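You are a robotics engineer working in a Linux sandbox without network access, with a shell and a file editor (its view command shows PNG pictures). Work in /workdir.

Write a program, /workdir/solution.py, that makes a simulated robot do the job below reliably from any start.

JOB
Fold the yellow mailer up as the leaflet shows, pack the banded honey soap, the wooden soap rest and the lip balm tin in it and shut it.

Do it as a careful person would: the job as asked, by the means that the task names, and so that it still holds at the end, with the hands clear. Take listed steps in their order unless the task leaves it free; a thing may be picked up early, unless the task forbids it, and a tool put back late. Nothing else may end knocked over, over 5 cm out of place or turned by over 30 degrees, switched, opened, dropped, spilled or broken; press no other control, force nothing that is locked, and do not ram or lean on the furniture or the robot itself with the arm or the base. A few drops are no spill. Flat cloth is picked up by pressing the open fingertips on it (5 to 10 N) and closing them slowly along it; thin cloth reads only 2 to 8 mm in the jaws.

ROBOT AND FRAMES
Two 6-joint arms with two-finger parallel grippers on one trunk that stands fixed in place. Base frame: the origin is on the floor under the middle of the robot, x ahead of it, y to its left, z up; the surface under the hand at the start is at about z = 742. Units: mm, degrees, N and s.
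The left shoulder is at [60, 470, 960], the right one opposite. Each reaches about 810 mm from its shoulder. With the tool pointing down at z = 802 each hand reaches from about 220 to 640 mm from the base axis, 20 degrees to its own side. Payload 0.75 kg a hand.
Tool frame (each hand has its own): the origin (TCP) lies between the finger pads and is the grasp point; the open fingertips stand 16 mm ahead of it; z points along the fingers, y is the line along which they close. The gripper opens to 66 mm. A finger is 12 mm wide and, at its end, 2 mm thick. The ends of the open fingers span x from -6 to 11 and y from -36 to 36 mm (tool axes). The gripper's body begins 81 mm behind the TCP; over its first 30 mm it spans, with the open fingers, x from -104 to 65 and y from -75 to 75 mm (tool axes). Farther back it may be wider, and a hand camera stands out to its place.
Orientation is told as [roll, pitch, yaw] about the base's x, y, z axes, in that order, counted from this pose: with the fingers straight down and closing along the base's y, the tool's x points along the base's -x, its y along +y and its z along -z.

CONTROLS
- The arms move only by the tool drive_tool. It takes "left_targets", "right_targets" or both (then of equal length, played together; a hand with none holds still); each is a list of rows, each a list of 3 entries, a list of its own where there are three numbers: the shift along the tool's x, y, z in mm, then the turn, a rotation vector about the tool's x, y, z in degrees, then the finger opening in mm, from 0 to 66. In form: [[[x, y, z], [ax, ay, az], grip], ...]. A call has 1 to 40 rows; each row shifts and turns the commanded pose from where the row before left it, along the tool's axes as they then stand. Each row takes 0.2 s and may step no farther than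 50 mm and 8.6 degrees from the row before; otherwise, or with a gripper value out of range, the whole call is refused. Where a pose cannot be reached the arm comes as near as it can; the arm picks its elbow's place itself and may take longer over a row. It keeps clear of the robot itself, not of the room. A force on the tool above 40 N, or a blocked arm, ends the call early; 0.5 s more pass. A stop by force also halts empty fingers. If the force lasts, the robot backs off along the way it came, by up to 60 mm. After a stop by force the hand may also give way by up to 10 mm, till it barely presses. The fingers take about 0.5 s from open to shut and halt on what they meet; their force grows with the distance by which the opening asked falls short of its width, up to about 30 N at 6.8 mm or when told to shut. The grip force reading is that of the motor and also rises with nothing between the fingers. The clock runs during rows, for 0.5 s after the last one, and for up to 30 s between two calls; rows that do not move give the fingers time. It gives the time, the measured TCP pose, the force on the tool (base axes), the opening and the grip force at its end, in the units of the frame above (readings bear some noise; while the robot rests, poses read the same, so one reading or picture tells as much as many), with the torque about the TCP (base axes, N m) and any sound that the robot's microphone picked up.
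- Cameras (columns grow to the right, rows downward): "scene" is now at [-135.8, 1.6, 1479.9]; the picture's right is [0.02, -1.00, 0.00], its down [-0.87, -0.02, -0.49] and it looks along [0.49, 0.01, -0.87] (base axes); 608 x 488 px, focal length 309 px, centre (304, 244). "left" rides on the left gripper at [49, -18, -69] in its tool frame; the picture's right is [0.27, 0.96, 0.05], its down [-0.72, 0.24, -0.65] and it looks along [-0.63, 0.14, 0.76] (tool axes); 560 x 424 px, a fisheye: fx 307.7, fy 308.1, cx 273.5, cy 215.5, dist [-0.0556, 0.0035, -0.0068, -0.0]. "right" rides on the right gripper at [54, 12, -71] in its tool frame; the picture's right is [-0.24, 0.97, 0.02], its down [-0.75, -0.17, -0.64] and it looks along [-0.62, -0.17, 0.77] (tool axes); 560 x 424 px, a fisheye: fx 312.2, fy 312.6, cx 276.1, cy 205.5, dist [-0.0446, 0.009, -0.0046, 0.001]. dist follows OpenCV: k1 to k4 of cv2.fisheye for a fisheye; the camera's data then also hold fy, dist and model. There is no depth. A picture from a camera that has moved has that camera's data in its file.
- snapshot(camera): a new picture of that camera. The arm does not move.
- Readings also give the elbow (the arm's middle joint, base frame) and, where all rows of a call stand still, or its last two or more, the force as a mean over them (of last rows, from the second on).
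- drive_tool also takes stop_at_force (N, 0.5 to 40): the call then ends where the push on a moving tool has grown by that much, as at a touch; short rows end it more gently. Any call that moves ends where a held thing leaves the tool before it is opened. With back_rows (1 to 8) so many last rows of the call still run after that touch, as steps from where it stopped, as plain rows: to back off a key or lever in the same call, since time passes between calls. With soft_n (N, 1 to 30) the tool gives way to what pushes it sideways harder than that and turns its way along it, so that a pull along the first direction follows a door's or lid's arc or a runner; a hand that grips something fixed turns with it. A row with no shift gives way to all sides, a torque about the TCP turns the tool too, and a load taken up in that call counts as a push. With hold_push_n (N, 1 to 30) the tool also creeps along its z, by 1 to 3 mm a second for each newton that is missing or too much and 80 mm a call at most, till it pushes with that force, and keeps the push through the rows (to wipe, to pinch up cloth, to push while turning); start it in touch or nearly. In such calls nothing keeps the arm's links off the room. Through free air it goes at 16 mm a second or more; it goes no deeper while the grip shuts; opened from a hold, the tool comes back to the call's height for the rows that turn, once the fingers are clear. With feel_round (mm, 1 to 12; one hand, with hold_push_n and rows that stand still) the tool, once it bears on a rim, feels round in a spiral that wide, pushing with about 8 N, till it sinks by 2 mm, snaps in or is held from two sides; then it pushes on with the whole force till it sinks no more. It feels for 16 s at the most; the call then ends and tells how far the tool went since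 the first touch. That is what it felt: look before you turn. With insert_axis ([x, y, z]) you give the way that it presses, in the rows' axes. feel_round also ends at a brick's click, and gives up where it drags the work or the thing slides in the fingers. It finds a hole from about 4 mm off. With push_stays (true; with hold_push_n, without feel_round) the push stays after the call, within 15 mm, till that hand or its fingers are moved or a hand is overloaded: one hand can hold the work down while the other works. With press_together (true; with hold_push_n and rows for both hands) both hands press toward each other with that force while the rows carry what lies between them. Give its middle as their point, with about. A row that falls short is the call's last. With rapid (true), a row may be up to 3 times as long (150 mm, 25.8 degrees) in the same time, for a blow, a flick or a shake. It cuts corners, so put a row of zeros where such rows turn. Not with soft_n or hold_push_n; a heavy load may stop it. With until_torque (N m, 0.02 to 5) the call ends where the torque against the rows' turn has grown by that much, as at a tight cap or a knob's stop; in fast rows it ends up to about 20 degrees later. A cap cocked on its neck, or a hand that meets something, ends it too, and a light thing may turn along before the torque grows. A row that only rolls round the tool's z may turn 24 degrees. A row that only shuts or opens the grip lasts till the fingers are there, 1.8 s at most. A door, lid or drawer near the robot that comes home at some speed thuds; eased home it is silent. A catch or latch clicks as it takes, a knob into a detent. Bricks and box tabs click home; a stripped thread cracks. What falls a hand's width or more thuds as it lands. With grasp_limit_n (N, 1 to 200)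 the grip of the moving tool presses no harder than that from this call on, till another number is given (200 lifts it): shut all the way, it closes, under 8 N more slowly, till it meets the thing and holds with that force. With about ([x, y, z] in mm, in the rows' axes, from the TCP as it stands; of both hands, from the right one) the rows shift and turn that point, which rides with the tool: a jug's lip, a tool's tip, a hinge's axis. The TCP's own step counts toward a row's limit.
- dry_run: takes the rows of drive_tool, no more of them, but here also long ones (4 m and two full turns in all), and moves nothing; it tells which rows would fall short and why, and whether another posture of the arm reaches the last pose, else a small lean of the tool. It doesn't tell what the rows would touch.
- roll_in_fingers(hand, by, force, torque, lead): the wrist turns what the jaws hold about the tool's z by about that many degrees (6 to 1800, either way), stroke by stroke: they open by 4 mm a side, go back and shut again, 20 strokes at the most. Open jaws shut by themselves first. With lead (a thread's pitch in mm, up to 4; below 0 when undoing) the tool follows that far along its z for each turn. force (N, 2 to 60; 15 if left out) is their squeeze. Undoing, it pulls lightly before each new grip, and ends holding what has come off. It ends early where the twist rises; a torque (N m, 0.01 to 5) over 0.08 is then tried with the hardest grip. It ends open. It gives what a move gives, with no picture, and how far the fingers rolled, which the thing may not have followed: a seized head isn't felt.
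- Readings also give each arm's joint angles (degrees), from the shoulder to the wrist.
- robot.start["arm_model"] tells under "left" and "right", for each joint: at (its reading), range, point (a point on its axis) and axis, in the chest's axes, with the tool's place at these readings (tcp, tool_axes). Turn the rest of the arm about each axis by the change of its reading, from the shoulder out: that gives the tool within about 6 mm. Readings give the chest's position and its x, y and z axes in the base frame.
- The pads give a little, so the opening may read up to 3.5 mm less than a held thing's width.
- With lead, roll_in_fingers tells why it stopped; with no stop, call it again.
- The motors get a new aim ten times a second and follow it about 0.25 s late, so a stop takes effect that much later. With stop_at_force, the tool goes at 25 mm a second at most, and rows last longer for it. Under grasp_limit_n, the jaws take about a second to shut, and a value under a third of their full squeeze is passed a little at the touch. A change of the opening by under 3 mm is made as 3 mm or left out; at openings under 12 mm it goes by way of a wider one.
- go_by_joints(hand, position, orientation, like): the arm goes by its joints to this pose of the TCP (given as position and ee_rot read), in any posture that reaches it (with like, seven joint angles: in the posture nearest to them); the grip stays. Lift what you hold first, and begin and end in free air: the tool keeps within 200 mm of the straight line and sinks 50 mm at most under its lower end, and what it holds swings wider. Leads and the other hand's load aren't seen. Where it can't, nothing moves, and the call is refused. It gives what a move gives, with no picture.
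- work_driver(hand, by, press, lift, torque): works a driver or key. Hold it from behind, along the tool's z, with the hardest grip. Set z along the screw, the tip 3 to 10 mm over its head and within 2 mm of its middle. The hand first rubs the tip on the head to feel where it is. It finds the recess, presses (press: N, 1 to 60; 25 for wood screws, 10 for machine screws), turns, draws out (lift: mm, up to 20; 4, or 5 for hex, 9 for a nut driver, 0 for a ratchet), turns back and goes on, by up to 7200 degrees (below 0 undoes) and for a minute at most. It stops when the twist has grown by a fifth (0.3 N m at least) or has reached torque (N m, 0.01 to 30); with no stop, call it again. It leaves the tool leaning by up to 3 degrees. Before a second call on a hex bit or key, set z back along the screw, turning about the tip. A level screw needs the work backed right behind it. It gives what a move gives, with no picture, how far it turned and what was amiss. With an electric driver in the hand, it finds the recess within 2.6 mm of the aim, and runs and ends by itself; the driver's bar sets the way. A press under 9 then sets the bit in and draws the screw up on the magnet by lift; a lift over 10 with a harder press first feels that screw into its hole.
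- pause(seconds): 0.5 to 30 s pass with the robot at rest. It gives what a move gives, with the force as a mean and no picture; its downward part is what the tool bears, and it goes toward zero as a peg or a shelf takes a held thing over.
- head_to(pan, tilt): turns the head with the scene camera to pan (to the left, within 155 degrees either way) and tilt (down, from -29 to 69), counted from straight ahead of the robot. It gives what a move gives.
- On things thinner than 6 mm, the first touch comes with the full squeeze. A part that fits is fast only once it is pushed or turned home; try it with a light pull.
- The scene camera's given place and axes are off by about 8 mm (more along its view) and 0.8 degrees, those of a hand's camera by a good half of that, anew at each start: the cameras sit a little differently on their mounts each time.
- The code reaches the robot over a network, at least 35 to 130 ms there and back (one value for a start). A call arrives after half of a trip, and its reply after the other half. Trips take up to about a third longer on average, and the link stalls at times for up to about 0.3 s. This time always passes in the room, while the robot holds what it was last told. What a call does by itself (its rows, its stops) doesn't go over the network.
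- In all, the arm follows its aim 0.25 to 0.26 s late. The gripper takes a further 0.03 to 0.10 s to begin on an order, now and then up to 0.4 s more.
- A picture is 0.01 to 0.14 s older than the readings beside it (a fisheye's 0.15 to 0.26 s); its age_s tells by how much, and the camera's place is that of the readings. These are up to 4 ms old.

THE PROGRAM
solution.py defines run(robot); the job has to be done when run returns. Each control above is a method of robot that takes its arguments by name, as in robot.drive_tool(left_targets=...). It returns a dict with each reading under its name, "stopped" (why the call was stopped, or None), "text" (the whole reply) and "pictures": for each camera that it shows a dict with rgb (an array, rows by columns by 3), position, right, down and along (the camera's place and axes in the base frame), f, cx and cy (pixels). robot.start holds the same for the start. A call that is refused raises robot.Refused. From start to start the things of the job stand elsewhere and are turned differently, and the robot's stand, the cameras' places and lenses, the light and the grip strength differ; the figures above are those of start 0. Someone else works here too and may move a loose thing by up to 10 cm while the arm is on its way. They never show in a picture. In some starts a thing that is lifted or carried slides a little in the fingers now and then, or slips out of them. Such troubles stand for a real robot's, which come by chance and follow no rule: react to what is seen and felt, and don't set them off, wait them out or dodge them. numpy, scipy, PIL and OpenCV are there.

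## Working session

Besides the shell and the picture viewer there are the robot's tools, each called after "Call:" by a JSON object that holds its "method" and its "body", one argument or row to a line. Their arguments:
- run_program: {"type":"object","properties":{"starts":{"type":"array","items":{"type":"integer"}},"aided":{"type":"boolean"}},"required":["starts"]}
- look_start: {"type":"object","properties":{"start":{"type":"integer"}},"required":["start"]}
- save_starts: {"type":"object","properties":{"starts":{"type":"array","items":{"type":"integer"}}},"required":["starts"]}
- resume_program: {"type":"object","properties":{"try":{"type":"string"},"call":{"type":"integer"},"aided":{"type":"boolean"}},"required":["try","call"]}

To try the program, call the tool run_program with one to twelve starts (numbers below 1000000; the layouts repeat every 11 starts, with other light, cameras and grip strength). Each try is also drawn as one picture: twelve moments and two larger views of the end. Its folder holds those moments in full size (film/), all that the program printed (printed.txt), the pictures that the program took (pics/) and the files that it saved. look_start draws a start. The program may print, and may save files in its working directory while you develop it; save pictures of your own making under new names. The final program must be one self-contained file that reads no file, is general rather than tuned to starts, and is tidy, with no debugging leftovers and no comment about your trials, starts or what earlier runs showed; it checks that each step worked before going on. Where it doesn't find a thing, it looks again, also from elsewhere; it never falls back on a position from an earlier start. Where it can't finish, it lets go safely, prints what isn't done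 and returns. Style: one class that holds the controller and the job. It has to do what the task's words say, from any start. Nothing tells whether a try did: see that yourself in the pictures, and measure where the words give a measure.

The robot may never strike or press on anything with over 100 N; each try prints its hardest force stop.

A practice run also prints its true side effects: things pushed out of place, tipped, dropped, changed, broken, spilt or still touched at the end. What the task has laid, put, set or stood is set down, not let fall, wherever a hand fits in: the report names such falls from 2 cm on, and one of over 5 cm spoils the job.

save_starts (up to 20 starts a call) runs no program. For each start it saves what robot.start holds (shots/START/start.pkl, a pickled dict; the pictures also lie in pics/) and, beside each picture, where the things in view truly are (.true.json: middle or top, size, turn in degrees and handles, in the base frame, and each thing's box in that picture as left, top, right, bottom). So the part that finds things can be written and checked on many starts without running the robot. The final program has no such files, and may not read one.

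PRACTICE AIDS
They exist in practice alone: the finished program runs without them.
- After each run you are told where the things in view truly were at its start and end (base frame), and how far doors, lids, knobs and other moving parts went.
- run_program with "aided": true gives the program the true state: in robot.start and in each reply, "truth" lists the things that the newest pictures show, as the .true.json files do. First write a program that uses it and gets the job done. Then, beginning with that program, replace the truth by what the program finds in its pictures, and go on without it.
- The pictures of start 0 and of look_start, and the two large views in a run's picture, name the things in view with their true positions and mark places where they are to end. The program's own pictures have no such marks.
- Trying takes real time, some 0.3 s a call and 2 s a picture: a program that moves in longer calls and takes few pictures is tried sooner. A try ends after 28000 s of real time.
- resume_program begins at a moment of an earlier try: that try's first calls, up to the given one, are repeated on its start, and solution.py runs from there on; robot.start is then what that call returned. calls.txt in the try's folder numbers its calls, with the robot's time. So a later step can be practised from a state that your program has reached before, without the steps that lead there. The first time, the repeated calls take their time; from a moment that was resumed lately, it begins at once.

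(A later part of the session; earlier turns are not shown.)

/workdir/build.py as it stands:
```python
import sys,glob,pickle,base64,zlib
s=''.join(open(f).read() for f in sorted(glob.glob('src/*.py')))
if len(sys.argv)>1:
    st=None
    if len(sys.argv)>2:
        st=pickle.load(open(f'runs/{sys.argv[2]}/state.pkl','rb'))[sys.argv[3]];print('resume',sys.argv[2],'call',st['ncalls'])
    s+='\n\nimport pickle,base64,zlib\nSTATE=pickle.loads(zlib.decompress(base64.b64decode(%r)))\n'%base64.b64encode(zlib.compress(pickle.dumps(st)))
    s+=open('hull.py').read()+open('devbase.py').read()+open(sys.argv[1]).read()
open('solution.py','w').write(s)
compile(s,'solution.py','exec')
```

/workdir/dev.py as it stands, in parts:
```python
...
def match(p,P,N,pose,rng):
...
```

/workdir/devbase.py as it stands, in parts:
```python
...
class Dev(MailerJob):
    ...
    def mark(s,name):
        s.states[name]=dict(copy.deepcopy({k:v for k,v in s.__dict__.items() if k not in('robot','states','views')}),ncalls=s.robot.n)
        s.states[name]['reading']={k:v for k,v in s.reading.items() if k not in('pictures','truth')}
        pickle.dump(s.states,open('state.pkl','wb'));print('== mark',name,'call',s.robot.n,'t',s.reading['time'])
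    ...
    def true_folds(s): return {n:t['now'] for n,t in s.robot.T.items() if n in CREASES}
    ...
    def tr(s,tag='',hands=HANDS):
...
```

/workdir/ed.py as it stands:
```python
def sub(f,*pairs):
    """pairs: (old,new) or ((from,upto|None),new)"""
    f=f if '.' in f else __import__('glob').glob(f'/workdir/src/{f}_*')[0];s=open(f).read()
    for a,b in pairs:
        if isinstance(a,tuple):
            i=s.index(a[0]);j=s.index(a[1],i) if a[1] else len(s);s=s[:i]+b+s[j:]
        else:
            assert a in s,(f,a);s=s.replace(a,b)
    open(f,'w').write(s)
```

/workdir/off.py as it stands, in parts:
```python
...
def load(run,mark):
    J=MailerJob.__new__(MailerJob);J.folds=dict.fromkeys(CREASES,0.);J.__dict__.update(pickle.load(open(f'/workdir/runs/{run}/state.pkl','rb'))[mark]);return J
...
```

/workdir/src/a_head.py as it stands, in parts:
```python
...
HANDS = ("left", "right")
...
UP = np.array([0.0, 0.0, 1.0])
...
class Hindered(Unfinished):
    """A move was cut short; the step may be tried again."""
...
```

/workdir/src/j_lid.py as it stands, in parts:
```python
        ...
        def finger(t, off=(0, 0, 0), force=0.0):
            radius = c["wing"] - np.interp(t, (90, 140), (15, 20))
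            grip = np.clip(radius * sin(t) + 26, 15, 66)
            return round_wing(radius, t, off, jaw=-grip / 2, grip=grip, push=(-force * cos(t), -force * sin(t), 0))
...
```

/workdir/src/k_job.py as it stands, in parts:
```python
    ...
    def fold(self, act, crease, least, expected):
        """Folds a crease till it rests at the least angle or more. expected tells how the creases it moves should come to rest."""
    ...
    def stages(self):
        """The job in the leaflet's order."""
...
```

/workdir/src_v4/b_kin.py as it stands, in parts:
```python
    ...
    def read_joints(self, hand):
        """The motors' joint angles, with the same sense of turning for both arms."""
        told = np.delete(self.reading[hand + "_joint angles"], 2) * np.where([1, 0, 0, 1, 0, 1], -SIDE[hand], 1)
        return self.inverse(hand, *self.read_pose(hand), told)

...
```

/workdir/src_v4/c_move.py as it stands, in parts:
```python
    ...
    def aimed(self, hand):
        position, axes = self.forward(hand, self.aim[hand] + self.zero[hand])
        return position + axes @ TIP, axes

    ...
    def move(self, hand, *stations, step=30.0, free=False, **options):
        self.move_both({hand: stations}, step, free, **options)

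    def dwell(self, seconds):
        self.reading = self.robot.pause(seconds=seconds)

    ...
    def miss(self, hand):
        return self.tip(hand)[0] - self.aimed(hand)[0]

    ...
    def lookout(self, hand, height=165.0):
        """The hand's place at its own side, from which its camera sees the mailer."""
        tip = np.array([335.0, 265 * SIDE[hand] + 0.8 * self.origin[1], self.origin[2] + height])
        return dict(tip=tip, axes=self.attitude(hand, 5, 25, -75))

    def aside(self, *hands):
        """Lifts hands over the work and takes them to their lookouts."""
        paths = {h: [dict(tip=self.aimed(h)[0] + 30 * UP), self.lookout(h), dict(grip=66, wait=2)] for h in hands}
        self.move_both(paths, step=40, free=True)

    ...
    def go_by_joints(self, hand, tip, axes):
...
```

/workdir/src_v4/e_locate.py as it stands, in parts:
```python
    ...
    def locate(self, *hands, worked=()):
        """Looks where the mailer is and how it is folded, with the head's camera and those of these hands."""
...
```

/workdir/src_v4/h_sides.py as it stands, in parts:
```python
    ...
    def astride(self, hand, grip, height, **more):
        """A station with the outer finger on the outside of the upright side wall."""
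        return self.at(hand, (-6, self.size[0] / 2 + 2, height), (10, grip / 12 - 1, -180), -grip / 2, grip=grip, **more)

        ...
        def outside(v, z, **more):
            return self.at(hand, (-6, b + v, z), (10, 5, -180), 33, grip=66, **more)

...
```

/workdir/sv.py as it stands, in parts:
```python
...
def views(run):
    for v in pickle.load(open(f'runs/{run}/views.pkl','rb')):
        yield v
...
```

Call:
{"method": "resume_program", "body": {
  "try": "096_start162",
  "call": 296,
  "aided": true
}}

```text
start 162: the program ran to its end; ended at 695 s after 3 calls; force stops 0; side effects: gift right back ear is still touched; gift left inner is still touched; picture: runs/100_start162/film.png
truly, at the start (base frame, mm): yellow mailer middle [359.0, 61.0, 737.0], turned -83.0 degrees; banded honey soap middle [392.0, 392.0, 746.0], turned 99.0 degrees; yellow mailer inside top [363.0, 61.0, 739.0], turned -83.0 degrees; wooden soap rest middle [529.0, -192.0, 744.0], turned -116.0 degrees; lip balm tin middle [343.0, -193.0, 745.0], turned -103.0 degrees; yellow mailer right inner wall middle [381.0, -124.0, 737.0], turned to 0.0 degrees (shut 90.0, open 0.0); yellow mailer right wall top middle [377.0, -94.0, 737.0], turned to 0.0 degrees (shut 90.0, open 0.0); yellow mailer right outer wall middle [374.0, -63.0, 737.0], turned to -0.0 degrees (shut 90.0, open 0.0); yellow mailer left outer wall middle [345.0, 184.0, 737.0], turned to -0.0 degrees (shut 90.0, open 0.0); yellow mailer left back ear middle [426.0, 186.0, 737.0], turned to 0.0 degrees (shut 90.0, open 0.0); yellow mailer left wall top middle [341.0, 215.0, 737.0], turned to 0.0 degrees (shut 90.0, open 0.0); yellow mailer left inner wall middle [337.0, 246.0,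 737.0], turned to 0.0 degrees (shut 90.0, open 0.0); yellow mailer right back ear middle [453.0, -46.0, 737.0], turned to 0.0 degrees (shut 90.0, open 0.0); yellow mailer right front ear middle [292.0, -65.0, 737.0], turned to -0.0 degrees (shut 90.0, open 0.0); yellow mailer left front ear middle [265.0, 167.0, 737.0], turned to -0.0 degrees (shut 90.0, open 0.0); yellow mailer back wall middle [441.0, 70.0, 737.0], turned to -0.0 degrees (shut 90.0, open 0.0)
truly, at the end (base frame, mm): yellow mailer middle [396.0, -11.0, 737.0], turned -89.0 degrees; banded honey soap middle [392.0, 392.0, 746.0], turned 99.0 degrees; yellow mailer inside top [400.0, -11.0, 739.0], turned -89.0 degrees; wooden soap rest middle [549.0, -214.0, 744.0], turned 1.0 degrees; lip balm tin middle [341.0, -299.0, 745.0], turned -64.0 degrees; yellow mailer left wall top middle [393.0, 82.0, 794.0], turned to 68.3 degrees (shut 90.0, open 0.0); yellow mailer right back ear middle [428.0, -103.0, 763.0], turned to 91.7 degrees (shut 90.0, open 0.0); yellow mailer right outer wall middle [398.0, -128.0, 757.0], turned to 43.8 degrees (shut 90.0, open 0.0); yellow mailer left outer wall middle [393.0, 85.0, 765.0], turned to 90.2 degrees (shut 90.0, open 0.0); yellow mailer left inner wall middle [394.0, 53.0, 786.0], turned to 41.3 degrees (shut 90.0, open 0.0); yellow mailer right wall top middle [399.0, -151.0, 778.0], turned to 1.3 degrees (shut 90.0, open 0.0); yellow mailer right front ear middle [366.0, -104.0, 765.0], turned to 92.0 degrees (shut 90.0, open 0.0); yellow mailer left back ear middle [423.0, 82.0, 763.0], turned to 91.4 degrees (shut 90.0, open 0.0); yellow mailer right inner wall middle [399.0, -172.0, 800.0], turned to 1.3 degrees (shut 90.0, open 0.0); yellow mailer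 left lid wing middle [446.0, 95.0, 846.0], turned to -1.2 degrees (shut 90.0, open 0.0); yellow mailer right lid wing middle [451.0, -115.0, 846.0], turned to 0.1 degrees (shut 90.0, open 0.0)
truly, parts that move: yellow mailer right inner wall turns from 90 (shut) to 0 (open) degrees: 0 at the start, 0 to 4.9 on the way, 1.3 at the end; yellow mailer right wall top turns from 90 (shut) to 0 (open) degrees: 0 at the start, 0 to 5.8 on the way, 1.3 at the end; yellow mailer right outer wall turns from 90 (shut) to 0 (open) degrees: -0 at the start, -1.3 to 89.6 on the way, 43.8 at the end; yellow mailer left outer wall turns from 90 (shut) to 0 (open) degrees: -0 at the start, -1.8 to 90.6 on the way, 90.2 at the end; yellow mailer left back ear turns from 90 (shut) to 0 (open) degrees: 0 at the start, -0.1 to 172 on the way, 91.4 at the end; yellow mailer left wall top turns from 90 (shut) to 0 (open) degrees: 0 at the start, 0 to 68.3 on the way, 68.3 at the end; yellow mailer left inner wall turns from 90 (shut) to 0 (open) degrees: 0 at the start, 0 to 41.3 on the way, 41.3 at the end; yellow mailer right back ear turns from 90 (shut) to 0 (open) degrees: 0 at the start, 0 to 172 on the way, 91.7 at the end
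left [384.8, 88.7, 803.1] [6.3, 10.8, -173.8] [-0.9, 2.0, 4.5] 65.9 0.1
right [409.1, -94.6, 780.5] [-2.3, 25.2, 178.0] [2.1, 0.8, 4.0] 2.1 24.3
([396.0, -11.0, 737.0], -89.0, 0)
{'left wall top': 68, 'right back ear': 92, 'right outer wall': 44, 'left outer wall': 90, 'left inner wall': 41, 'left front ear': 93, 'right wall top': 1, 'right front ear': 92, 'left back ear': 91, 'right inner wall': 1, 'left lid wing': -1, 'right lid wing': 0}
```

```bash
cd /workdir && python3 build.py && cat src/cc_box.py | head -60
```

```text
    # ------------------------------------------------------------------ the mailer's shape

    @staticmethod
    def cut(size):
        """The measures of the blank that follow from the mailer's length, width and height."""
        length, width, height = size
        return dict(a=width / 2, b=length / 2, h=height, ear=0.44 * width + 2, lid=width - 4, lid_b=length / 2 - 12.4,
                    wing=0.86 * height, tuck=0.9 * height, tuck_b=length / 2 - 16, top=7.0, inner=height - 2.7)

    def pattern(self):
        """Each panel of the flat blank: its parent, a point of its crease, the way out from there, its corners."""
        c = self.cut(self.size)
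        a, b, h, ear, lid, lid_b, wing, tuck_b = (c[k] for k in ("a", "b", "h", "ear", "lid", "lid_b", "wing", "tuck_b"))
        wall, top = a + h, b + h + c["top"]
        end = wall + lid + c["tuck"]

        def whole(half, mirror):
            return np.vstack([half, np.array(half[::-1]) * mirror])
        panels = {
            "base": (None, (0, 0), (1, 0), whole([(-a, b), (a, b)], (1, -1))),
            "front wall": ("base", (-a, 0), (-1, 0), whole([(-wall, b - 3), (-a, b - 3)], (1, -1))),
            "back wall": ("base", (a, 0), (1, 0), whole([(a, b - 3), (wall, b - 3)], (1, -1))),
            "lid": ("back wall", (wall, 0), (1, 0), whole([(wall, lid_b), (wall + lid, lid_b)], (1, -1))),
            "tuck flap": ("lid", (wall + lid, 0), (1, 0), whole(
                [(wall + lid, tuck_b), (end - 20, tuck_b), (end - 6, tuck_b - 6), (end, tuck_b - 20)], (1, -1)))}
        back_ear = np.array([(a + 2.5, 0), (a + 2.5, ear - 4), (a + 6, ear), (a + 0.68 * h, ear),
                             (wall - 3.5, ear / 2), (wall - 1.7, 0)]) + (0, b - 3)
        sided = {
            "front ear": ("front wall", b - 3, back_ear * (-1, 1)),
            "back ear": ("back wall", b - 3, back_ear),
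            "outer wall": ("base", b, whole([(a + 1.4, b), (a + 1.4, b + h)], (-1, 1))),
            "wall top": ("{} outer wall", b + h, whole([(a - 2.5, b + h), (a - 2.5, top)], (-1, 1))),
            "inner wall": ("{} wall top", top, whole([(a - 2.5, top), (a - 5.3, top + c["inner"])], (-1, 1))),
            "lid wing": ("lid", lid_b, np.array([(2, 0), (7, 0.36 * wing), (0.17 * lid, 0.6 * wing), (0.45 * lid, wing),
                                                 (0.79 * lid, wing), (lid - 6.4, 0)]) + (wall, lid_b))}
        for side, sign in SIDE.items():
            for part, (parent, crease, corners) in sided.items():
                panels[f"{side} {part}"] = parent.format(side), (0, sign * crease), (0, sign), corners * (1, sign)
        return panels

    def make_model(self):
        """Points round each panel of the blank, with the edge's direction and outward normal, and the panels' bounds."""
        pattern, rows = self.pattern(), []
        bounds = np.zeros((len(pattern), 8, 3))
        for panel, (_, _, _, corners) in enumerate(pattern.values()):
            for k, (start, end) in enumerate(zip(corners, np.roll(corners, -1, 0))):
                along, length = unit(end - start), np.linalg.norm(end - start)
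                out = along[::-1] * (1, -1)
                out *= np.sign(out @ (start - corners.mean(0)))
                bounds[panel, k] = *out, -out @ start
                count = int(length / 11) + 1
                rows += [(panel, share and length / count, *(start + share * (end - start)), *along, *out)
                         for share in np.r_[0, (np.arange(count) + 0.5) / count]]
        rows = np.array(rows)
        return dict(pattern=pattern, bounds=bounds, panel=rows[:, 0].astype(int), length=rows[:, 1], flat=rows[:, 2:].reshape(-1, 3, 2))

    def state(self):
        return np.r_[self.origin[:2], self.yaw, [self.folds[name] for name in CREASES]]

    def adopt(self, state):
```

View /workdir/runs/100_start162/probe.png

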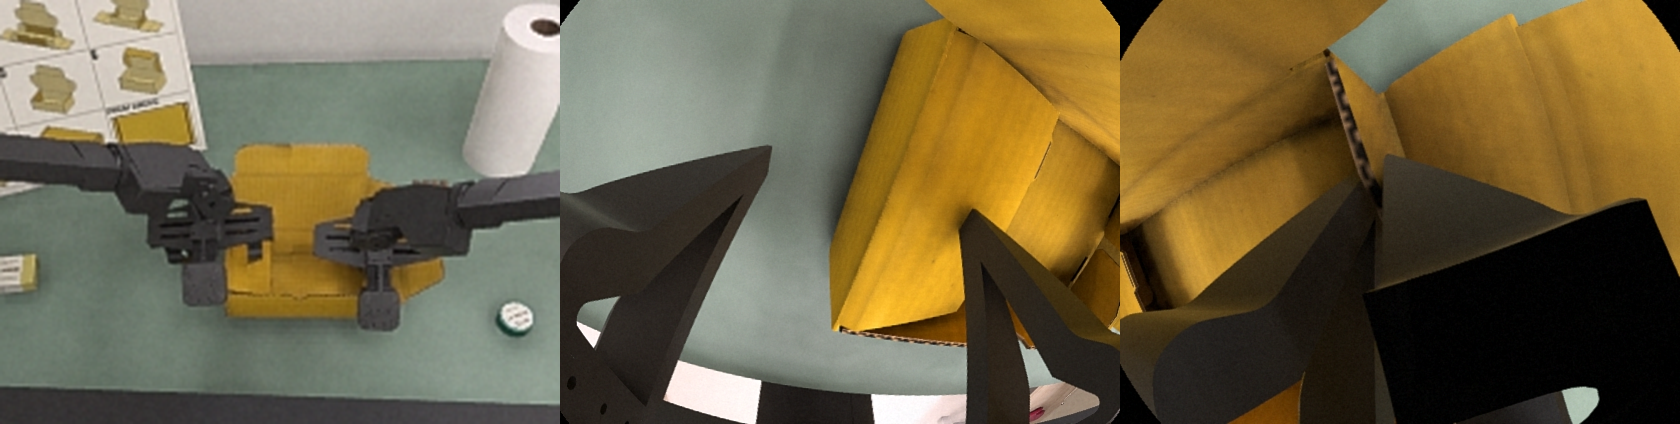

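```bash
cd /workdir && cat > lk.py <<'EOF'
import glob,re,sys
for d in sorted(glob.glob('runs/*')):
    if d[5:8]<sys.argv[1]: continue
    try: L=open(d+'/printed.txt').read().split('\n')
    except: continue
    F={};k=None;out={}
    for l in L:
        if l.startswith('>> '): k=l.split()[1]
        for n,v in re.findall(r'(\w+)=(-?\d+)',l): F[n]=int(v)
        if k in('8','9'):
            s='l' if k=='8' else 'r'
            if 'click' in l: out.setdefault(k,[]).append('*')
            m=re.match(r'\d+ (roll|lock)_side',l)
            if m: out.setdefault(k,[]).append(f"{m.group(1)[0]}{F.get(s+'wt')}/{F.get(s+'iw')}")
    for k,v in out.items():
        v=v[1:v.index('*')+1] if '*' in v else v[1:]
        print(d[5:].replace('start',''),k,' '.join(v))
EOF
python3 lk.py 063
```

```text
064_1 8 r99/11 r99/51 l78/102 *
064_1 9 r95/15 r99/50 l69/109 l77/104 l80/101 *
064_2 8 r86/25 r95/57 l69/110 l74/106 l77/103 l77/103 l79/101 l79/101 l79/101 *
064_2 9 r97/10 r97/54 l76/103 *
064_3 8 r99/11 r99/47 l70/108 *
064_3 9 r91/12 r99/50 *
064_4 8 r99/10 r99/53 l70/110 l80/101 *
064_4 9 r93/14 r98/53 *
064_5 8 r99/10 r99/56 *
064_5 9 r95/11 r99/51 l80/100 *
067_10 8 r98/11 r98/51 l69/109 l77/104 l79/101 *
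067_10 9 r99/12 r99/49 l78/102 *
067_6 8 r99/12 r99/53 l78/103 l80/101 *
067_6 9 r94/12 r98/52 l69/109 l77/103 l79/101 *
067_7 8 r99/10 r99/51 l70/108 l80/101 *
067_7 9 r99/10 r99/52 *
067_8 8 r74/40 r74/78 l67/112 l67/112 l67/112 l67/112 l67/112 l67/112 l67/112
067_9 8 r98/10 r98/56 l69/110 l76/104 l79/101 *
067_9 9 r94/15 r98/54 *
069_2 8 r99/10 r99/53 *
069_2 9 r93/11 r99/54 l70/110 l73/107 l78/103 l80/101 *
069_8 8 r97/11 r97/52 l79/100 *
069_8 9 r95/13 r98/51 l69/109 l78/102 l80/101 *
071_40 8 r96/10 r98/55 l69/109 l77/103 l79/103 l79/101 *
071_40 9 r94/14 r99/53 l69/109 l77/103 l79/101 *
071_42 8 r99/12 r99/55 l70/110 l79/101 *
071_42 9 r88/20 r99/52 l69/109 l78/102 l78/102 *
071_43 8 r99/11 r99/53 *
071_43 9 r98/9 r98/50 l75/106 l80/100 *
071_44 8 r98/10 r98/55 *
071_44 9 r89/15 r99/52 l79/101 *
071_45 8 r99/12 r99/53 *
071_45 9 r97/10 r99/50 l69/109 l77/104 l80/101 *
081_1004 8 r99/11 r99/52 l79/100 *
081_1004 9 r97/12 r97/51 l79/101 *
081_1055 8 r99/12 r99/52 *
081_1055 9 r99/11 r99/52 *
081_120 8 r98/11 r98/52 l70/107 l80/101 *
081_120 9 r94/10 r98/50 l79/100 *
081_127 8 r98/10 r98/50 *
081_127 9 r97/10 r97/55 l69/109 l79/101 *
086_130 8 r96/11 r99/52 l70/106 l80/101 *
086_130 9 r90/20 r99/54 l69/109 l76/104 l78/102 *
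086_137 8 r94/10 r99/52 l79/101 *
086_137 9 r99/12 r99/52 *
088_139 8 r97/10 r98/52 l69/109 l76/104 l78/102 l78/102 *
088_139 9 r92/12 r99/52 *
090_127 8 r98/10 r98/51 l79/101 *
090_127 9 r99/14 r99/51 l69/109 l80/100 *
090_139 8 r99/12 r99/51 l70/108 l79/101 *
090_139 9 r98/12 r98/53 l69/109 l76/104 l79/102 *
090_149 8 r97/12 r97/52 l79/101 *
090_149 9 r97/10 r97/54 l71/109 l78/102 *
094_151 8 r98/12 r98/48 l69/109 l77/103 l80/101 *
094_151 9 r95/12 r99/48 l69/109 l80/101 *
099_162 8 r99/11 r99/54 *
099_162 9 r98/11 r98/52 l69/109 l74/106 l78/103 l79/101 *
```

```bash
cd /workdir && ./s 067_start8 8 8 170 | head -12; grep -o " fw=[0-9]*" runs/067_start8/printed.txt | tail -8 | tr -d '\n'; echo; cat > lk2.py <<'EOF'
import glob,re,sys
for d in sorted(glob.glob('runs/*')):
    if d[5:8]<sys.argv[1]: continue
    try: L=open(d+'/printed.txt').read().split('\n')
    except: continue
    F={};k=None;out={};seen=None
    for l in L:
        if l.startswith('>> '): k=l.split()[1]
        for n,v in re.findall(r'(\w+)=(-?\d+)',l): F[n]=int(v)
        m=re.match(r'\d+ loc .*? fw(\d+)',l)
        if m: seen=m.group(1)
        if k in('8','9') and re.match(r'\d+ roll_side',l):
            s='l' if k=='8' else 'r'
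            out.setdefault(k,[f'seen{seen}']).append(f"fw{F.get('fw')} bw{F.get('bw')} {F.get(s+'wt')}/{F.get(s+'iw')}")
    if '8' in out: print(d[5:].replace('start',''),' | '.join(out['8'][:4]))
EOF
python3 lk2.py 063
```

```text
>> 8 lock the left side
300 ront_wall: R[-55 -54 26] m[4 -7 -5] F[-2 -1 1] g44:0 fw=80 low=46
301 ront_wall: R[-52 -49 31] m[3 -2 -1] F[0 -3 0] g2:33 <fp0/fw 0,fm0/fw -1> box[3 5 5] y1 t3 bw=66 fw=87
302 ront_wall: R[-54 -52 26] m[1 -5 -6] F[-1 -1 5] g2:33 <fp0/fw 0,fm0/fw -1> box[0 2 1] y1 fw=90
307 loc a0.88 387,6,-1 fw81 bw65 low46 lwt2 row43 rwt13
309 back_wall: R[26 -98 28] m[1 -3 -2] F[1 3 2] g2:33 <fp6/rbe -1,fm0/rbe 1> box[0 -4 0] y0 bw=91 fw=80 rbe=90
311 loc a0.71 387,1,-1 fw81 bw90 low44 lwt2 row44 rwt14
313 roll_side: L[-1 108 70] m[5 4 0] F[-3 5 4] g66:0 <fp0/liw 0> box[6 -7 0] y0 lbe=93 liw=11 low=91 lwt=44 rbe=92
314 roll_side: L[1 96 50] m[6 1 3] F[0 2 5] g66:0 <fp0/liw 1> box[6 -7 0] y0 liw=40 lwt=74
315 roll_side: L[-6 80 12] m[0 -1 -1] F[-1 1 1] g37:1 <fp0/liw 1,fm0/low 2> box[4 -3 0] y0 lbe=91 lfe=89 liw=78 low=88
316 lock_side: L[-5 96 12] m[1 2 -2] F[2 -4 -3] g10:1 <fp0/liw 0,fm0/lfe 2,fm0/low 0,fm51/lwt 3> box[3 2 0] y-2 liw=112 low=90 lwt=67 rbe=87
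317 lock_side: L[-13 101 12] m[-7 6 -8] F[1 -4 1] g10:1 <fp0/liw 0,fm0/lfe 3,fm0/low 0,fm48/lwt 2> box[-2 6 0] y-2 row=40
 fw=80 fw=77 fw=62 fw=88 fw=80 fw=87 fw=90 fw=80
064_1 seen89 | fw88 bw90 52/11 | fw88 bw90 99/11 | fw88 bw90 99/51
064_2 seen83 | fw83 bw90 46/12 | fw83 bw90 86/25 | fw83 bw90 95/57
064_3 seen88 | fw88 bw91 44/11 | fw88 bw91 99/11 | fw88 bw91 99/47
064_4 seen89 | fw89 bw90 50/12 | fw89 bw90 99/10 | fw89 bw90 99/53
064_5 seen88 | fw89 bw90 46/12 | fw89 bw90 99/10 | fw89 bw90 99/56
067_10 seen88 | fw88 bw90 46/11 | fw88 bw90 98/11 | fw88 bw90 98/51
067_6 seen88 | fw88 bw90 55/12 | fw88 bw90 99/12 | fw88 bw90 99/53
067_7 seen88 | fw89 bw91 48/12 | fw89 bw91 99/10 | fw89 bw91 99/51
067_8 seen81 | fw80 bw91 44/11 | fw80 bw91 74/40 | fw80 bw91 74/78
067_9 seen88 | fw88 bw90 53/12 | fw88 bw90 98/10 | fw88 bw90 98/56
069_2 seen88 | fw89 bw90 50/12 | fw89 bw90 99/10 | fw89 bw90 99/53
069_8 seen89 | fw88 bw91 50/11 | fw88 bw91 97/11 | fw88 bw91 97/52
071_40 seen88 | fw89 bw90 49/12 | fw89 bw90 96/10 | fw89 bw90 98/55
071_42 seen88 | fw88 bw90 51/12 | fw88 bw90 99/12 | fw88 bw90 99/55
071_43 seen89 | fw88 bw90 49/11 | fw88 bw90 99/11 | fw88 bw90 99/53
071_44 seen89 | fw88 bw90 54/13 | fw88 bw90 98/10 | fw88 bw90 98/55
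071_45 seen89 | fw88 bw90 56/12 | fw88 bw90 99/12 | fw88 bw90 99/53
081_1004 seen89 | fw89 bw90 51/11 | fw89 bw90 99/11 | fw89 bw90 99/52
081_1055 seen88 | fw88 bw90 58/12 | fw88 bw90 99/12 | fw88 bw90 99/52
081_120 seen89 | fw88 bw90 55/11 | fw88 bw90 98/11 | fw88 bw90 98/52
081_127 seen86 | fw88 bw90 50/12 | fw88 bw90 98/10 | fw88 bw90 98/50
086_130 seen88 | fw88 bw90 48/12 | fw88 bw90 96/11 | fw88 bw90 99/52
086_137 seen88 | fw88 bw90 48/12 | fw88 bw90 94/10 | fw88 bw90 99/52
088_139 seen88 | fw88 bw90 48/12 | fw88 bw90 97/10 | fw88 bw90 98/52
090_127 seen87 | fw88 bw90 52/12 | fw88 bw90 98/10 | fw88 bw90 98/51
090_139 seen87 | fw89 bw90 47/12 | fw89 bw90 99/12 | fw89 bw90 99/51
090_149 seen87 | fw88 bw90 54/12 | fw88 bw90 97/12 | fw88 bw90 97/52
094_151 seen87 | fw88 bw91 45/12 | fw88 bw91 98/12 | fw88 bw91 98/48
099_162 seen89 | fw88 bw91 48/11 | fw88 bw91 99/11 | fw88 bw91 99/54
```

```bash
cd /workdir && cat > lk3.py <<'EOF'
import glob,re,sys
for d in sorted(glob.glob('runs/*')):
    if d[5:8]<sys.argv[1]: continue
    try: L=open(d+'/printed.txt').read().split('\n')
    except: continue
    k=None;out=[];F={};pend=None
    for l in L:
        if l.startswith('>> '): k=l.split()[1]
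        m=re.match(r'\d+ loc .*? fw(\d+).*fe',l)
        if m and k=='1': out.append(m.group(1))
    if out: print(d[5:].replace('start',''),' '.join(out),end=' | ')
EOF
python3 lk3.py 070; echo; grep -c "after folding the front wall" runs/0[789]*_start1[0-7]?/printed.txt | sed 's/runs.//; s/_start/_/; s/.printed.txt//' | grep -E "^(073|074|075|082|087|091|096)" | grep -v ":1" | tr '\n' ' '; sed -n '/def raise_front/,/^$/p' src/f_fold.py; sed -n '/def raise_front/,$p' src/f_fold.py | tail -22;  sed -n '/def let_go/,/^$/p' src/f_fold.py
```

```text
070_8 81 88 | 071_40 82 86 | 071_42 83 87 | 071_43 81 96 | 071_44 81 85 | 071_45 81 88 | 081_1004 85 | 081_1055 81 88 | 081_120 81 95 | 081_127 81 85 | 086_130 81 87 | 086_137 82 83 | 088_139 84 | 088_149 81 | 090_127 81 86 | 090_139 81 86 | 090_149 85 | 094_151 81 86 | 099_162 82 87 | 
074_113:0 075_121:0 075_127:0 082_130:0 082_131:0 082_137:0 082_138:0 087_145:0 087_146:0 091_153:0 091_154:0 096_161:0 096_162:0 096_168:0 096_169:0     def raise_front(self):
        """Pushes the front wall far past upright and holds it there, so that it springs back to about square."""
        c = self.cut(self.size)
        a, b, h = c["a"], c["b"], c["h"]
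        self.hold("right", h - a + 8, b - 22, (-3, 38, 25), 12)
        self.locate("left")

    def raise_front(self):
        """Pushes the front wall far past upright and holds it there, so that it springs back to about square."""
        c = self.cut(self.size)
        a, b, h = c["a"], c["b"], c["h"]
        self.hold("right", h - a + 8, b - 22, (-3, 38, 25), 12)
        self.locate("left")

        def against(t, force):
            grip, radius, ahead, inward = (np.interp(t, (30, 80, 125), values)
                                           for values in ((66, 24, 16), (h - 3, h - 10, h - 6), (12, 20, 20), (0, 15, 15)))
            v, way = np.interp(t, (60, 120), (54 - b, 68 - b)), np.interp(t, (70, 125, 138), (70, 125, 172))
            point = self.on_wall(t, radius, v) - max(12 * cos(t), 0) * UP
            return self.at("left", point, (ahead, inward, -90), -grip / 2, grip=grip, push=force * np.array([sin(way), 0, cos(way)]))
        self.move("left", *[self.at("left", (-a - h - 3, 54 - b, z), (12, 0, -90), -33, grip=66) for z in (100, 25)], free=True)
        self.move("left", *[against(t, 3) for t in range(40, 111, 10)], step=5)
        self.move("left", against(125, 4), against(140, 6), step=5)
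        self.let_go("right", rise=60, out=50)
        self.move("left", against(156, 14), step=5)
        self.dwell(9)
        self.move("left", *[against(t, 0) for t in (125, 100, 90)],
                  self.at("left", self.on_wall(65, h, 68 - b), (20, 15, -90), -12), step=8)
        self.let_go("left")
    def let_go(self, *hands, rise=80.0, out=0.0):
        """Takes the push away and lifts the hands."""
        self.move_both({h: [dict(tip=self.tip(h)[0], wait=1), dict(tip=self.tip(h)[0] + 8 * UP, step=4),
                            dict(tip=self.tip(h)[0] + (0, out * SIDE[h], rise), step=20)] for h in hands})
```

```bash
cd /workdir && python3 - <<'EOF'
from ed import sub
sub('k',('''        ears = [hand + " front ear" for hand in HANDS]
        self.fold(self.raise_front, "front wall", 83.5, {"front wall": 85, **dict.fromkeys(ears, -30)})
''','''        """Folds the front wall twice: short of upright, its ears would stand in the way of the side walls' tops."""
        ears = [hand + " front ear" for hand in HANDS]
        for least in (70, 83.5):
            self.fold(self.raise_front, "front wall", least, {"front wall": 85, **dict.fromkeys(ears, -30)})
'''))
sub('h',('''            if self.clicks >= wanted:
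                break
        self.move(hand, self.astride(hand, 10, 16, step=4))
''','''            if self.clicks >= wanted:
                return self.move(hand, self.astride(hand, 10, 16, step=4))
        # A wall that is not locked springs open, and would wedge itself in jaws that are only half open.
        self.move(hand, dict(push=-6 * UP), dict(grip=20, wait=3), dict(push=0 * UP, grip=66, wait=5),
                  dict(tip=self.aimed(hand)[0] + 75 * UP, step=15))
'''),('''        under = max(0.8 * height - 4, 8)
        self.move(hand, outside(end + 22, 125), outside(end + 22, under, step=15), free=True)
        if self.miss(hand)[2] > 5:
            raise Hindered("the fingers came down on the side wall")
        self.move(hand, outside(0.8 * end, under + 4), finger(45, 70), finger(62, 100), finger(72, 130), finger(80, 160), step=8)
        self.move(hand, finger(85, 180), finger(87, 197), step=5)
        if self.miss(hand)[2] > 7:
            self.move(hand, finger(85, 170), finger(70, 120), step=6)
            raise Hindered("the inner wall caught on the way down")
        self.move(hand, self.astride(hand, 44, h - 28), self.astride(hand, 36, 13), step=4)
''','''        under = max(0.8 * height - 4, 8)
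        if slopes[2] - slopes[0] > 80:
            # Rolled before: the outer finger only has to push the wall upright.
            self.move(hand, outside(end - 54, 125), outside(end - 54, h - 18, step=8), free=True)
            self.move(hand, self.astride(hand, 66, h - 10), self.astride(hand, 44, h - 8, wait=2), step=5)
        else:
            self.move(hand, outside(end + 22, 125), outside(end + 22, under, step=15), free=True)
            if self.miss(hand)[2] > 5:
                raise Hindered("the fingers came down on the side wall")
            self.move(hand, outside(0.8 * end, under + 4), finger(45, 70), finger(62, 100), finger(72, 130), finger(80, 160), step=8)
            self.move(hand, finger(85, 180), finger(87, 197), step=5)
            if self.miss(hand)[2] > 7:
                self.move(hand, finger(85, 170), finger(70, 120), step=6)
                raise Hindered("the inner wall caught on the way down")
        self.move(hand, self.astride(hand, 44, h - 28), self.astride(hand, 36, 13), step=4)
'''))
EOF
cat > e13.py <<'EOF'
DEVTRIES=2
def experiment(J):
    J.dwell(0.5)
    J.command={h:J.read_joints(h) for h in HANDS};J.aim=dict(J.command)
    for h in HANDS: l=J.lookout(h);J.go_by_joints(h,l['tip']+50*UP,l['axes'])
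    J.aside(*HANDS);J.locate(*HANDS);J.tr('begin');J.mark('8')
    J.folds['front wall']=max(J.folds['front wall'],85)
    for what,act in list(J.stages())[1:][8:9]:
        print('>>',J.nstep,what);act();J.nstep+=1;J.mark(str(J.nstep))
    print('DONE',J.true_folds())
EOF
python3 build.py e13.py 099_start162 8
```

```text
resume 099_start162 call 311
```

Call:
{"method": "resume_program", "body": {
  "try": "096_start162",
  "call": 289,
  "aided": true
}}

```text
start 162: the program ran to its end; ended at 812 s after 64 calls; force stops 0; side effects: none; picture: runs/101_start162/film.png
truly, at the start (base frame, mm): yellow mailer middle [359.0, 61.0, 737.0], turned -83.0 degrees; banded honey soap middle [392.0, 392.0, 746.0], turned 99.0 degrees; yellow mailer inside top [363.0, 61.0, 739.0], turned -83.0 degrees; wooden soap rest middle [529.0, -192.0, 744.0], turned -116.0 degrees; lip balm tin middle [343.0, -193.0, 745.0], turned -103.0 degrees; yellow mailer right inner wall middle [381.0, -124.0, 737.0], turned to 0.0 degrees (shut 90.0, open 0.0); yellow mailer right wall top middle [377.0, -94.0, 737.0], turned to 0.0 degrees (shut 90.0, open 0.0); yellow mailer right outer wall middle [374.0, -63.0, 737.0], turned to -0.0 degrees (shut 90.0, open 0.0); yellow mailer left outer wall middle [345.0, 184.0, 737.0], turned to -0.0 degrees (shut 90.0, open 0.0); yellow mailer left back ear middle [426.0, 186.0, 737.0], turned to 0.0 degrees (shut 90.0, open 0.0); yellow mailer left wall top middle [341.0, 215.0, 737.0], turned to 0.0 degrees (shut 90.0, open 0.0); yellow mailer left inner wall middle [337.0, 246.0, 737.0], turned to 0.0 degrees (shut 90.0, open 0.0); yellow mailer right back ear middle [453.0, -46.0, 737.0], turned to 0.0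 degrees (shut 90.0, open 0.0); yellow mailer right front ear middle [292.0, -65.0, 737.0], turned to -0.0 degrees (shut 90.0, open 0.0); yellow mailer left front ear middle [265.0, 167.0, 737.0], turned to -0.0 degrees (shut 90.0, open 0.0); yellow mailer back wall middle [441.0, 70.0, 737.0], turned to -0.0 degrees (shut 90.0, open 0.0)
truly, at the end (base frame, mm): yellow mailer middle [383.0, 8.0, 737.0], turned -95.0 degrees; banded honey soap middle [392.0, 392.0, 746.0], turned 99.0 degrees; yellow mailer inside top [387.0, 8.0, 739.0], turned -95.0 degrees; wooden soap rest middle [549.0, -214.0, 744.0], turned 1.0 degrees; lip balm tin middle [341.0, -299.0, 745.0], turned -64.0 degrees; yellow mailer right inner wall middle [368.0, -161.0, 789.0], turned to 1.3 degrees (shut 90.0, open 0.0); yellow mailer right wall top middle [370.0, -137.0, 771.0], turned to 1.2 degrees (shut 90.0, open 0.0); yellow mailer left wall top middle [394.0, 139.0, 784.0], turned to 27.0 degrees (shut 90.0, open 0.0); yellow mailer left inner wall middle [392.0, 116.0, 801.0], turned to 72.7 degrees (shut 90.0, open 0.0); yellow mailer right lid wing middle [451.0, -103.0, 844.0], turned to 0.1 degrees (shut 90.0, open 0.0); yellow mailer right outer wall middle [373.0, -111.0, 753.0], turned to 34.3 degrees (shut 90.0, open 0.0); yellow mailer left outer wall middle [392.0, 122.0, 759.0], turned to 51.9 degrees (shut 90.0, open 0.0); yellow mailer left lid wing middle [470.0, 107.0, 844.0], turned to -1.5 degrees (shut 90.0, open 0.0); yellow mailer left front ear middle [361.0, 104.0, 763.0], turned to 89.1 degrees (shut 90.0, open 0.0); yellow mailer right front ear middle [345.0, -81.0, 763.0], turned to 91.8 degrees (shut 90.0, open 0.0); yellow mailer right back ear middle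 [411.0, -89.0, 768.0], turned to 86.5 degrees (shut 90.0, open 0.0)
truly, parts that move: yellow mailer right inner wall turns from 90 (shut) to 0 (open) degrees: 0 at the start, 0 to 4.9 on the way, 1.3 at the end; yellow mailer right wall top turns from 90 (shut) to 0 (open) degrees: 0 at the start, 0 to 5.8 on the way, 1.2 at the end; yellow mailer right outer wall turns from 90 (shut) to 0 (open) degrees: -0 at the start, -1.3 to 89.6 on the way, 34.3 at the end; yellow mailer left outer wall turns from 90 (shut) to 0 (open) degrees: -0 at the start, -1.8 to 90.6 on the way, 51.9 at the end; yellow mailer left back ear turns from 90 (shut) to 0 (open) degrees: 0 at the start, -0.1 to 172 on the way, 90 at the end; yellow mailer left wall top turns from 90 (shut) to 0 (open) degrees: 0 at the start, 0 to 76.3 on the way, 27 at the end; yellow mailer left inner wall turns from 90 (shut) to 0 (open) degrees: 0 at the start, 0 to 124 on the way, 72.7 at the end; yellow mailer right back ear turns from 90 (shut) to 0 (open) degrees: 0 at the start, 0 to 172 on the way, 86.5 at the end
```

```bash
cd /workdir && python3 build.py && sed 's/  */ /g; s/\[ /[/g' runs/101_start162/printed.txt | cut -c1-230
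```

```text
318 loc a0.84 388,-3,1 fw83 bw63 low45 lwt2 row44 rwt3
318 begin: L[-46 267 168] m[4 0 3] F[1 0 1] g66:0 <> R[-55 -264 167] m[2 -2 2] F[1 0 1] g66:0 <> lbe=91 lfe=94 low=45 rbe=91 rfe=92 row=44
== mark 8 call 318 t 679.0
>> 8 lock the left side
320 back_wall: R[26 -97 30] m[2 -3 1] F[2 3 3] g2:24 <fp-0/rbe -1,fm-0/rbe 0> box[1 -2 0] y-1 t0 bw=91 fw=88 rbe=88
322 loc a0.72 388,-6,-0 fw85 bw90 low44 lwt3 row46 rwt1
324 roll_side: L[2 110 73] m[7 7 2] F[-2 7 6] g65:0 <fp-0/liw -1> box[5 -6 0] y0 t0 liw=13 llw=-5 low=90 lwt=32 rbe=90
325 roll_side: L[3 96 51] m[9 1 4] F[0 2 6] g66:0 <fp0/liw 1> box[5 -6 0] y0 t0 liw=45 llw=-1 lwt=68
326 roll_side: L[-1 81 14] m[5 0 1] F[1 -1 2] g36:1 <fp-0/liw 1> box[3 -4 0] y0 t0 lbe=89 lfe=90 liw=79 low=88 lwt=76
327 lock_side: L[-4 95 14] m[2 1 0] F[1 -2 -2] g10:0 <fp-0/liw 1,fm-0/lfe 2,fm-0/low -1,fm42/lwt 2> box[0 2 0] y-1 t0 liw=110 low=90 lwt=69 rbe=87 row=41
328 lock_side: L[-11 100 15] m[-5 6 -5] F[1 -4 2] g11:1 <fp0/liw 1,fm0/lfe 3,fm0/low 0,fm42/lwt 3> box[-3 6 0] y-1 t0 row=40
329 lock_side: L[-11 100 14] m[-5 6 -6] F[0 -3 1] g10:1 <fp-0/liw 0,fm-0/low 1,fm42/lwt 3> box[-4 6 0] y-1 t0 
330 lock_side: L[-14 101 11] m[-8 7 -11] F[1 -4 2] g10:2 <fp-0/liw 0,fm-0/lfe 3,fm-0/low 0,fm45/lwt 2> box[-4 7 0] y-1 t0 row=37
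331 lock_side: L[-16 104 9] m[-10 10 -14] F[1 -4 2] g11:2 <fp-0/liw 1,fm0/low 0,fm45/lwt 2> box[-6 10 0] y-1 t0 
332 lock_side: L[-18 105 6] m[-12 11 -18] F[1 -6 3] g10:2 <fp0/base 2,fp0/liw 1,fm0/base 3,fm0/lfe 2,fm0/low -0,fm54/lwt 1> box[-7 11 0] y-2 t0 rbe=86 row=35
333 lock_side: L[-3 96 99] m[3 2 -1] F[1 -1 -2] g66:0 <> box[0 8 0] y-3 t0 liw=66 low=52 lwt=41
338 loc a0.85 388,2,-3 fw87 bw78 low53 row35 rwt3 VERR liw90/66 lwt90/41
342 loc a0.85 388,2,-3 fw87 bw78 low53 row35 rwt3 VERR liw90/66 lwt90/41
345 loc a0.90 388,2,-3 fw87 bw78 low53 lwt89 liw14 row35 rwt3 VERR liw14/66 lwt89/41
Not right yet after locking the left side wall.
RETRY locking the left side wall
347 back_wall: R[24 -96 27] m[-1 -2 -2] F[1 3 4] g2:24 <fp-0/rbe -1,fm0/rbe -0> rbe=88
349 loc a0.75 388,-0,-5 fw87 bw89 low50 lwt85 row35 rwt1 VERR liw14/66 lwt85/41
351 roll_side: L[-4 83 45] m[3 6 -4] F[1 -2 -2] g50:24 <fp3/liw 0,fm12/low -1,fm18/lwt -1,fm21/liw -1> liw=118 low=77 lwt=2
 !! 352 drive_tool ['stopped in row 9 (left hand): the held thing left the tool']
354 roll_side: L[-8 83 8] m[-2 2 -6] F[1 -2 1] g36:0 <fp9/liw 2,fm-0/low 3> liw=114 low=88 lwt=39
355 lock_side: L[-12 93 6] m[-6 -1 -8] F[4 -4 1] g11:7 <fp0/base 2,fp3/liw 1,fm-0/base 2,fm0/lfe 1,fm3/low -1,fm48/lwt 3> box[-2 2 1] y1 t1 liw=124 low=90 lwt=52
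 !! 356 drive_tool ['stopped in row 2 (left hand): the held thing left the tool']
358 lock_side: L[-20 100 6] m[-14 5 -14] F[1 -2 1] g10:1 <fp-0/base 1,fp3/liw 1,fm-0/base 2,fm0/lfe 3,fm0/low -0,fm51/lwt 3> box[-10 7 1] y1 t0 liw=121 lwt=58
359 lock_side: L[-18 99 6] m[-12 5 -14] F[1 -2 0] g10:1 <fp-0/base 2,fp3/liw 1,fm0/base 3,fm-0/low 0> box[-8 6 0] y1 t0 
360 lock_side: L[-20 100 4] m[-14 6 -17] F[1 -3 4] g11:2 <fp0/base 1,fp3/liw 1,fm-0/base 2,fm0/low 1> box[-9 6 0] y1 t0 
361 lock_side: L[-22 101 4] m[-16 6 -19] F[2 -4 7] g11:2 <fp0/base 0,fp3/liw 1,fm-0/base 2,fm0/low 1> box[-10 7 0] y1 t0 
362 lock_side: L[-22 101 4] m[-16 7 -21] F[4 -6 9] g11:3 <fp0/base 0,fp3/liw 1,fm-0/base 2,fm-0/low 1> box[-10 8 0] y1 t0 lwt=60
363 lock_side: L[-8 96 91] m[-2 2 -8] F[1 0 -2] g66:0 <> box[-8 7 1] y-0 t0 liw=73 low=52 lwt=27
368 loc a0.80 381,7,-5 fw92 bw78 low49 row35 rwt4 VERR lwt90/27 fw92/88
372 loc a0.82 380,7,-5 fw92 bw78 low49 row34 rwt4 VERR lwt90/27 fw92/88
375 loc a0.87 381,7,-5 fw92 bw78 low49 lwt88 liw10 row34 rwt4 VERR liw10/73 lwt88/27 fw92/88
Not right yet after locking the left side wall.
RETRY locking the left side wall
EXC Unfinished('dev stop') [('inner_wall', 'self.step(f"locking the {hand} side wall", act, do'), ('step', 'MailerJob.step(s,what,a,done,**k)'), ('step', 'act()'), ('a', "if n[0]>DEVTRIES: raise Unfinished('dev stop')")]
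. 
```

```bash
cd /workdir && python3 - <<'EOF'
import glob,re,pickle
for d in sorted(glob.glob('runs/*')):
    if d[5:8]<'064': continue
    try: L=open(d+'/printed.txt').read().split('\n')
    except: continue
    r=[l for l in L if re.match(r'\d+ roll_side: L',l)]
    if not r: continue
    n=int(r[0].split()[0]);x=''
    try:
        V=[v for v in pickle.load(open(d+'/views.pkl','rb')) if v['n']<n][-1];T=V['truth']
        x=' '.join(f"{k}{T[m]['now']:.1f}" for k,m in (('bw','back wall'),('lid','lid'),('w','left lid wing'),('fw','front wall'),('be','left back ear'),('fe','left front ear')) if m in T)
    except Exception as e: pass
    print(d[5:].replace('start',''),re.sub(r' +',' ',re.sub(r'g6\d:\d+|<.*>|t0|low=\d+|rbe=\d+','',r[0].split(':',1)[1])).replace('[ ','['),'|',x)
EOF
```

```text
064_1  L[-2 115 74] m[4 4 0] F[0 3 2] box[2 -1 0] y-0 liw=11 lwt=52 | bw90.0 lid-0.8 w0.1 fw88.6 be91.2 fe92.4
064_2  L[-2 102 79] m[4 4 0] F[-3 4 3] box[3 -5 0] y1 liw=12 lwt=46 | bw90.5 lid-1.0 w0.0 fw82.6 be91.0 fe94.3
064_3  L[0 108 69] m[5 6 1] F[-3 4 2] box[3 -4 0] y0 liw=11 lwt=44 | bw90.8 lid-1.1 w0.1 fw88.6 be91.9 fe93.1
064_4  L[-2 107 77] m[4 4 -1] F[-2 4 3] box[4 -3 0] y-0 liw=12 lwt=50 | bw90.3 lid-0.5 w0.1 fw88.8 be90.9 fe94.0
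064_5  L[-4 99 80] m[2 5 0] F[-2 4 3] box[3 -6 0] y1 liw=12 lwt=46 | bw90.0 lid-0.7 w0.1 fw88.6 be91.3 fe94.4
067_10  L[-4 115 70] m[2 5 0] F[-2 5 4] box[0 -2 0] y1 liw=11 lwt=46 | bw90.5 lid-1.1 w0.1 fw88.3 be90.9 fe94.2
067_6  L[-2 110 71] m[3 4 -3] F[-2 4 3] box[3 -2 0] y-1 liw=12 lwt=55 | bw90.1 lid-0.8 w0.1 fw88.1 be91.4 fe93.4
067_7  L[-1 113 76] m[5 3 0] F[-3 4 2] box[5 -4 0] y-1 liw=12 lwt=48 | bw90.6 lid-0.7 w0.0 fw88.6 be91.1 fe93.9
067_8  L[-1 108 70] m[5 4 0] F[-3 5 4] box[6 -7 0] y-0 lbe=93 liw=11 lwt=44  | bw90.6 lid-1.0 w0.1 fw79.7 be91.1 fe94.9
067_9  L[-2 114 76] m[4 4 -2] F[-4 5 3] box[3 -3 0] y0 liw=12 lwt=53 | bw89.8 lid-0.4 w0.1 fw88.2 be90.9 fe93.6
069_2  L[-2 102 78] m[3 4 -1] F[-3 5 2] box[3 -2 0] y-0 liw=12 lwt=50 | bw89.6 lid-0.6 w0.1 fw88.5 be91.1 fe93.6
069_8  L[-2 110 70] m[4 5 -1] F[-3 5 4] box[3 -2 0] y0 liw=11 lwt=50 | bw90.8 lid-1.1 w0.0 fw88.7 be91.5 fe93.0
071_40  L[-1 114 77] m[4 5 1] F[-3 4 2] box[2 0 0] y-0 liw=12 lwt=49 | bw89.7 lid-0.5 w0.1 fw88.7 be91.1 fe93.6
071_42  L[-2 115 76] m[3 6 -3] F[-2 5 2] box[2 -3 0] y-0 liw=12 lwt=51 | bw89.8 lid-0.5 w0.1 fw88.3 be91.5 fe92.6
071_43  L[-3 115 68] m[3 6 -2] F[-3 3 4] box[3 -4 0] y-1 liw=11 lwt=49 | bw90.6 lid-1.1 w0.1 fw88.6 be91.4 fe92.6
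071_44  L[-1 111 76] m[4 2 -2] F[-3 4 2] box[1 -2 0] y-1 liw=13 lwt=54 | bw90.1 lid-0.6 w0.1 fw88.7 be91.3 fe92.7
071_45  L[-1 117 72] m[4 6 -2] F[-3 5 3] box[0 2 0] y-0 liw=12 lwt=56 | bw90.1 lid-0.4 w0.1 fw88.8 be91.3 fe92.5
081_1004  L[-3 107 67] m[3 5 -1] F[-4 5 3] box[1 -4 0] y-1 liw=11 lwt=51 | bw90.5 lid-1.0 w0.1 fw89.8 be91.4 fe92.8
081_1055  L[-5 115 66] m[1 5 -4] F[-3 6 2] liw=12 lwt=58 | bw90.4 lid-1.1 w0.0 fw88.7 be90.9 fe93.2
081_120  L[-3 114 67] m[3 5 -3] F[-3 5 3] liw=11 lwt=55 | bw90.3 lid-1.1 w0.1 fw88.4 be90.9 fe93.4
081_127  L[-4 109 73] m[2 4 -1] F[-3 5 3] box[2 -4 0] y-0 liw=12 lwt=50 | bw90.0 lid-0.6 w0.1 fw88.3 be91.2 fe92.7
086_130  L[-2 115 78] m[3 6 0] F[-2 4 2] box[2 -1 0] y0 liw=12 lwt=48 | bw90.1 lid-0.5 w0.1 fw88.5 be91.1 fe94.6
086_137  L[-1 98 81] m[5 4 1] F[-4 5 1] box[2 -2 0] y-0 liw=12 lwt=48 | bw90.2 lid-0.7 w0.1 fw88.6 be90.9 fe92.8
088_139  L[-1 111 77] m[5 2 1] F[-1 4 2] box[4 -5 0] y-0 liw=12 lwt=48 | bw90.6 lid-0.4 w0.1 fw88.6 be90.9 fe93.0
090_127  L[-4 109 74] m[1 3 0] F[-3 4 3] liw=12 lwt=52 | bw89.8 lid-0.6 w0.1 fw88.0 be91.2 fe94.7
090_139  L[1 113 76] m[7 3 1] F[-4 5 2] box[3 -4 0] y0 liw=12 lwt=47 | bw90.1 lid-0.4 w0.1 fw88.5 be91.3 fe93.3
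090_149  L[-2 110 74] m[3 4 0] F[-4 4 2] box[0 2 0] y-1 liw=12 lwt=54 | bw90.1 lid-0.8 w0.1 fw88.2 be91.0 fe93.0
094_151  L[-2 108 72] m[3 4 1] F[-2 4 3] box[3 -3 0] y0 liw=12 lwt=45  | bw90.6 lid-1.2 w0.1 fw88.2 be91.6 fe94.1
099_162  L[-1 110 69] m[5 6 -1] F[-3 5 3] box[3 -3 0] y0 liw=11 lwt=48 | bw90.9 lid-1.1 w0.0 fw88.2 be91.1 fe93.2
101_162  L[2 110 73] m[7 7 2] F[-2 7 6] box[5 -6 0] y0 liw=13 llw=-5 lwt=32  | bw91.0 lid-1.1 w0.0 fw88.0 be91.2 fe93.5
```

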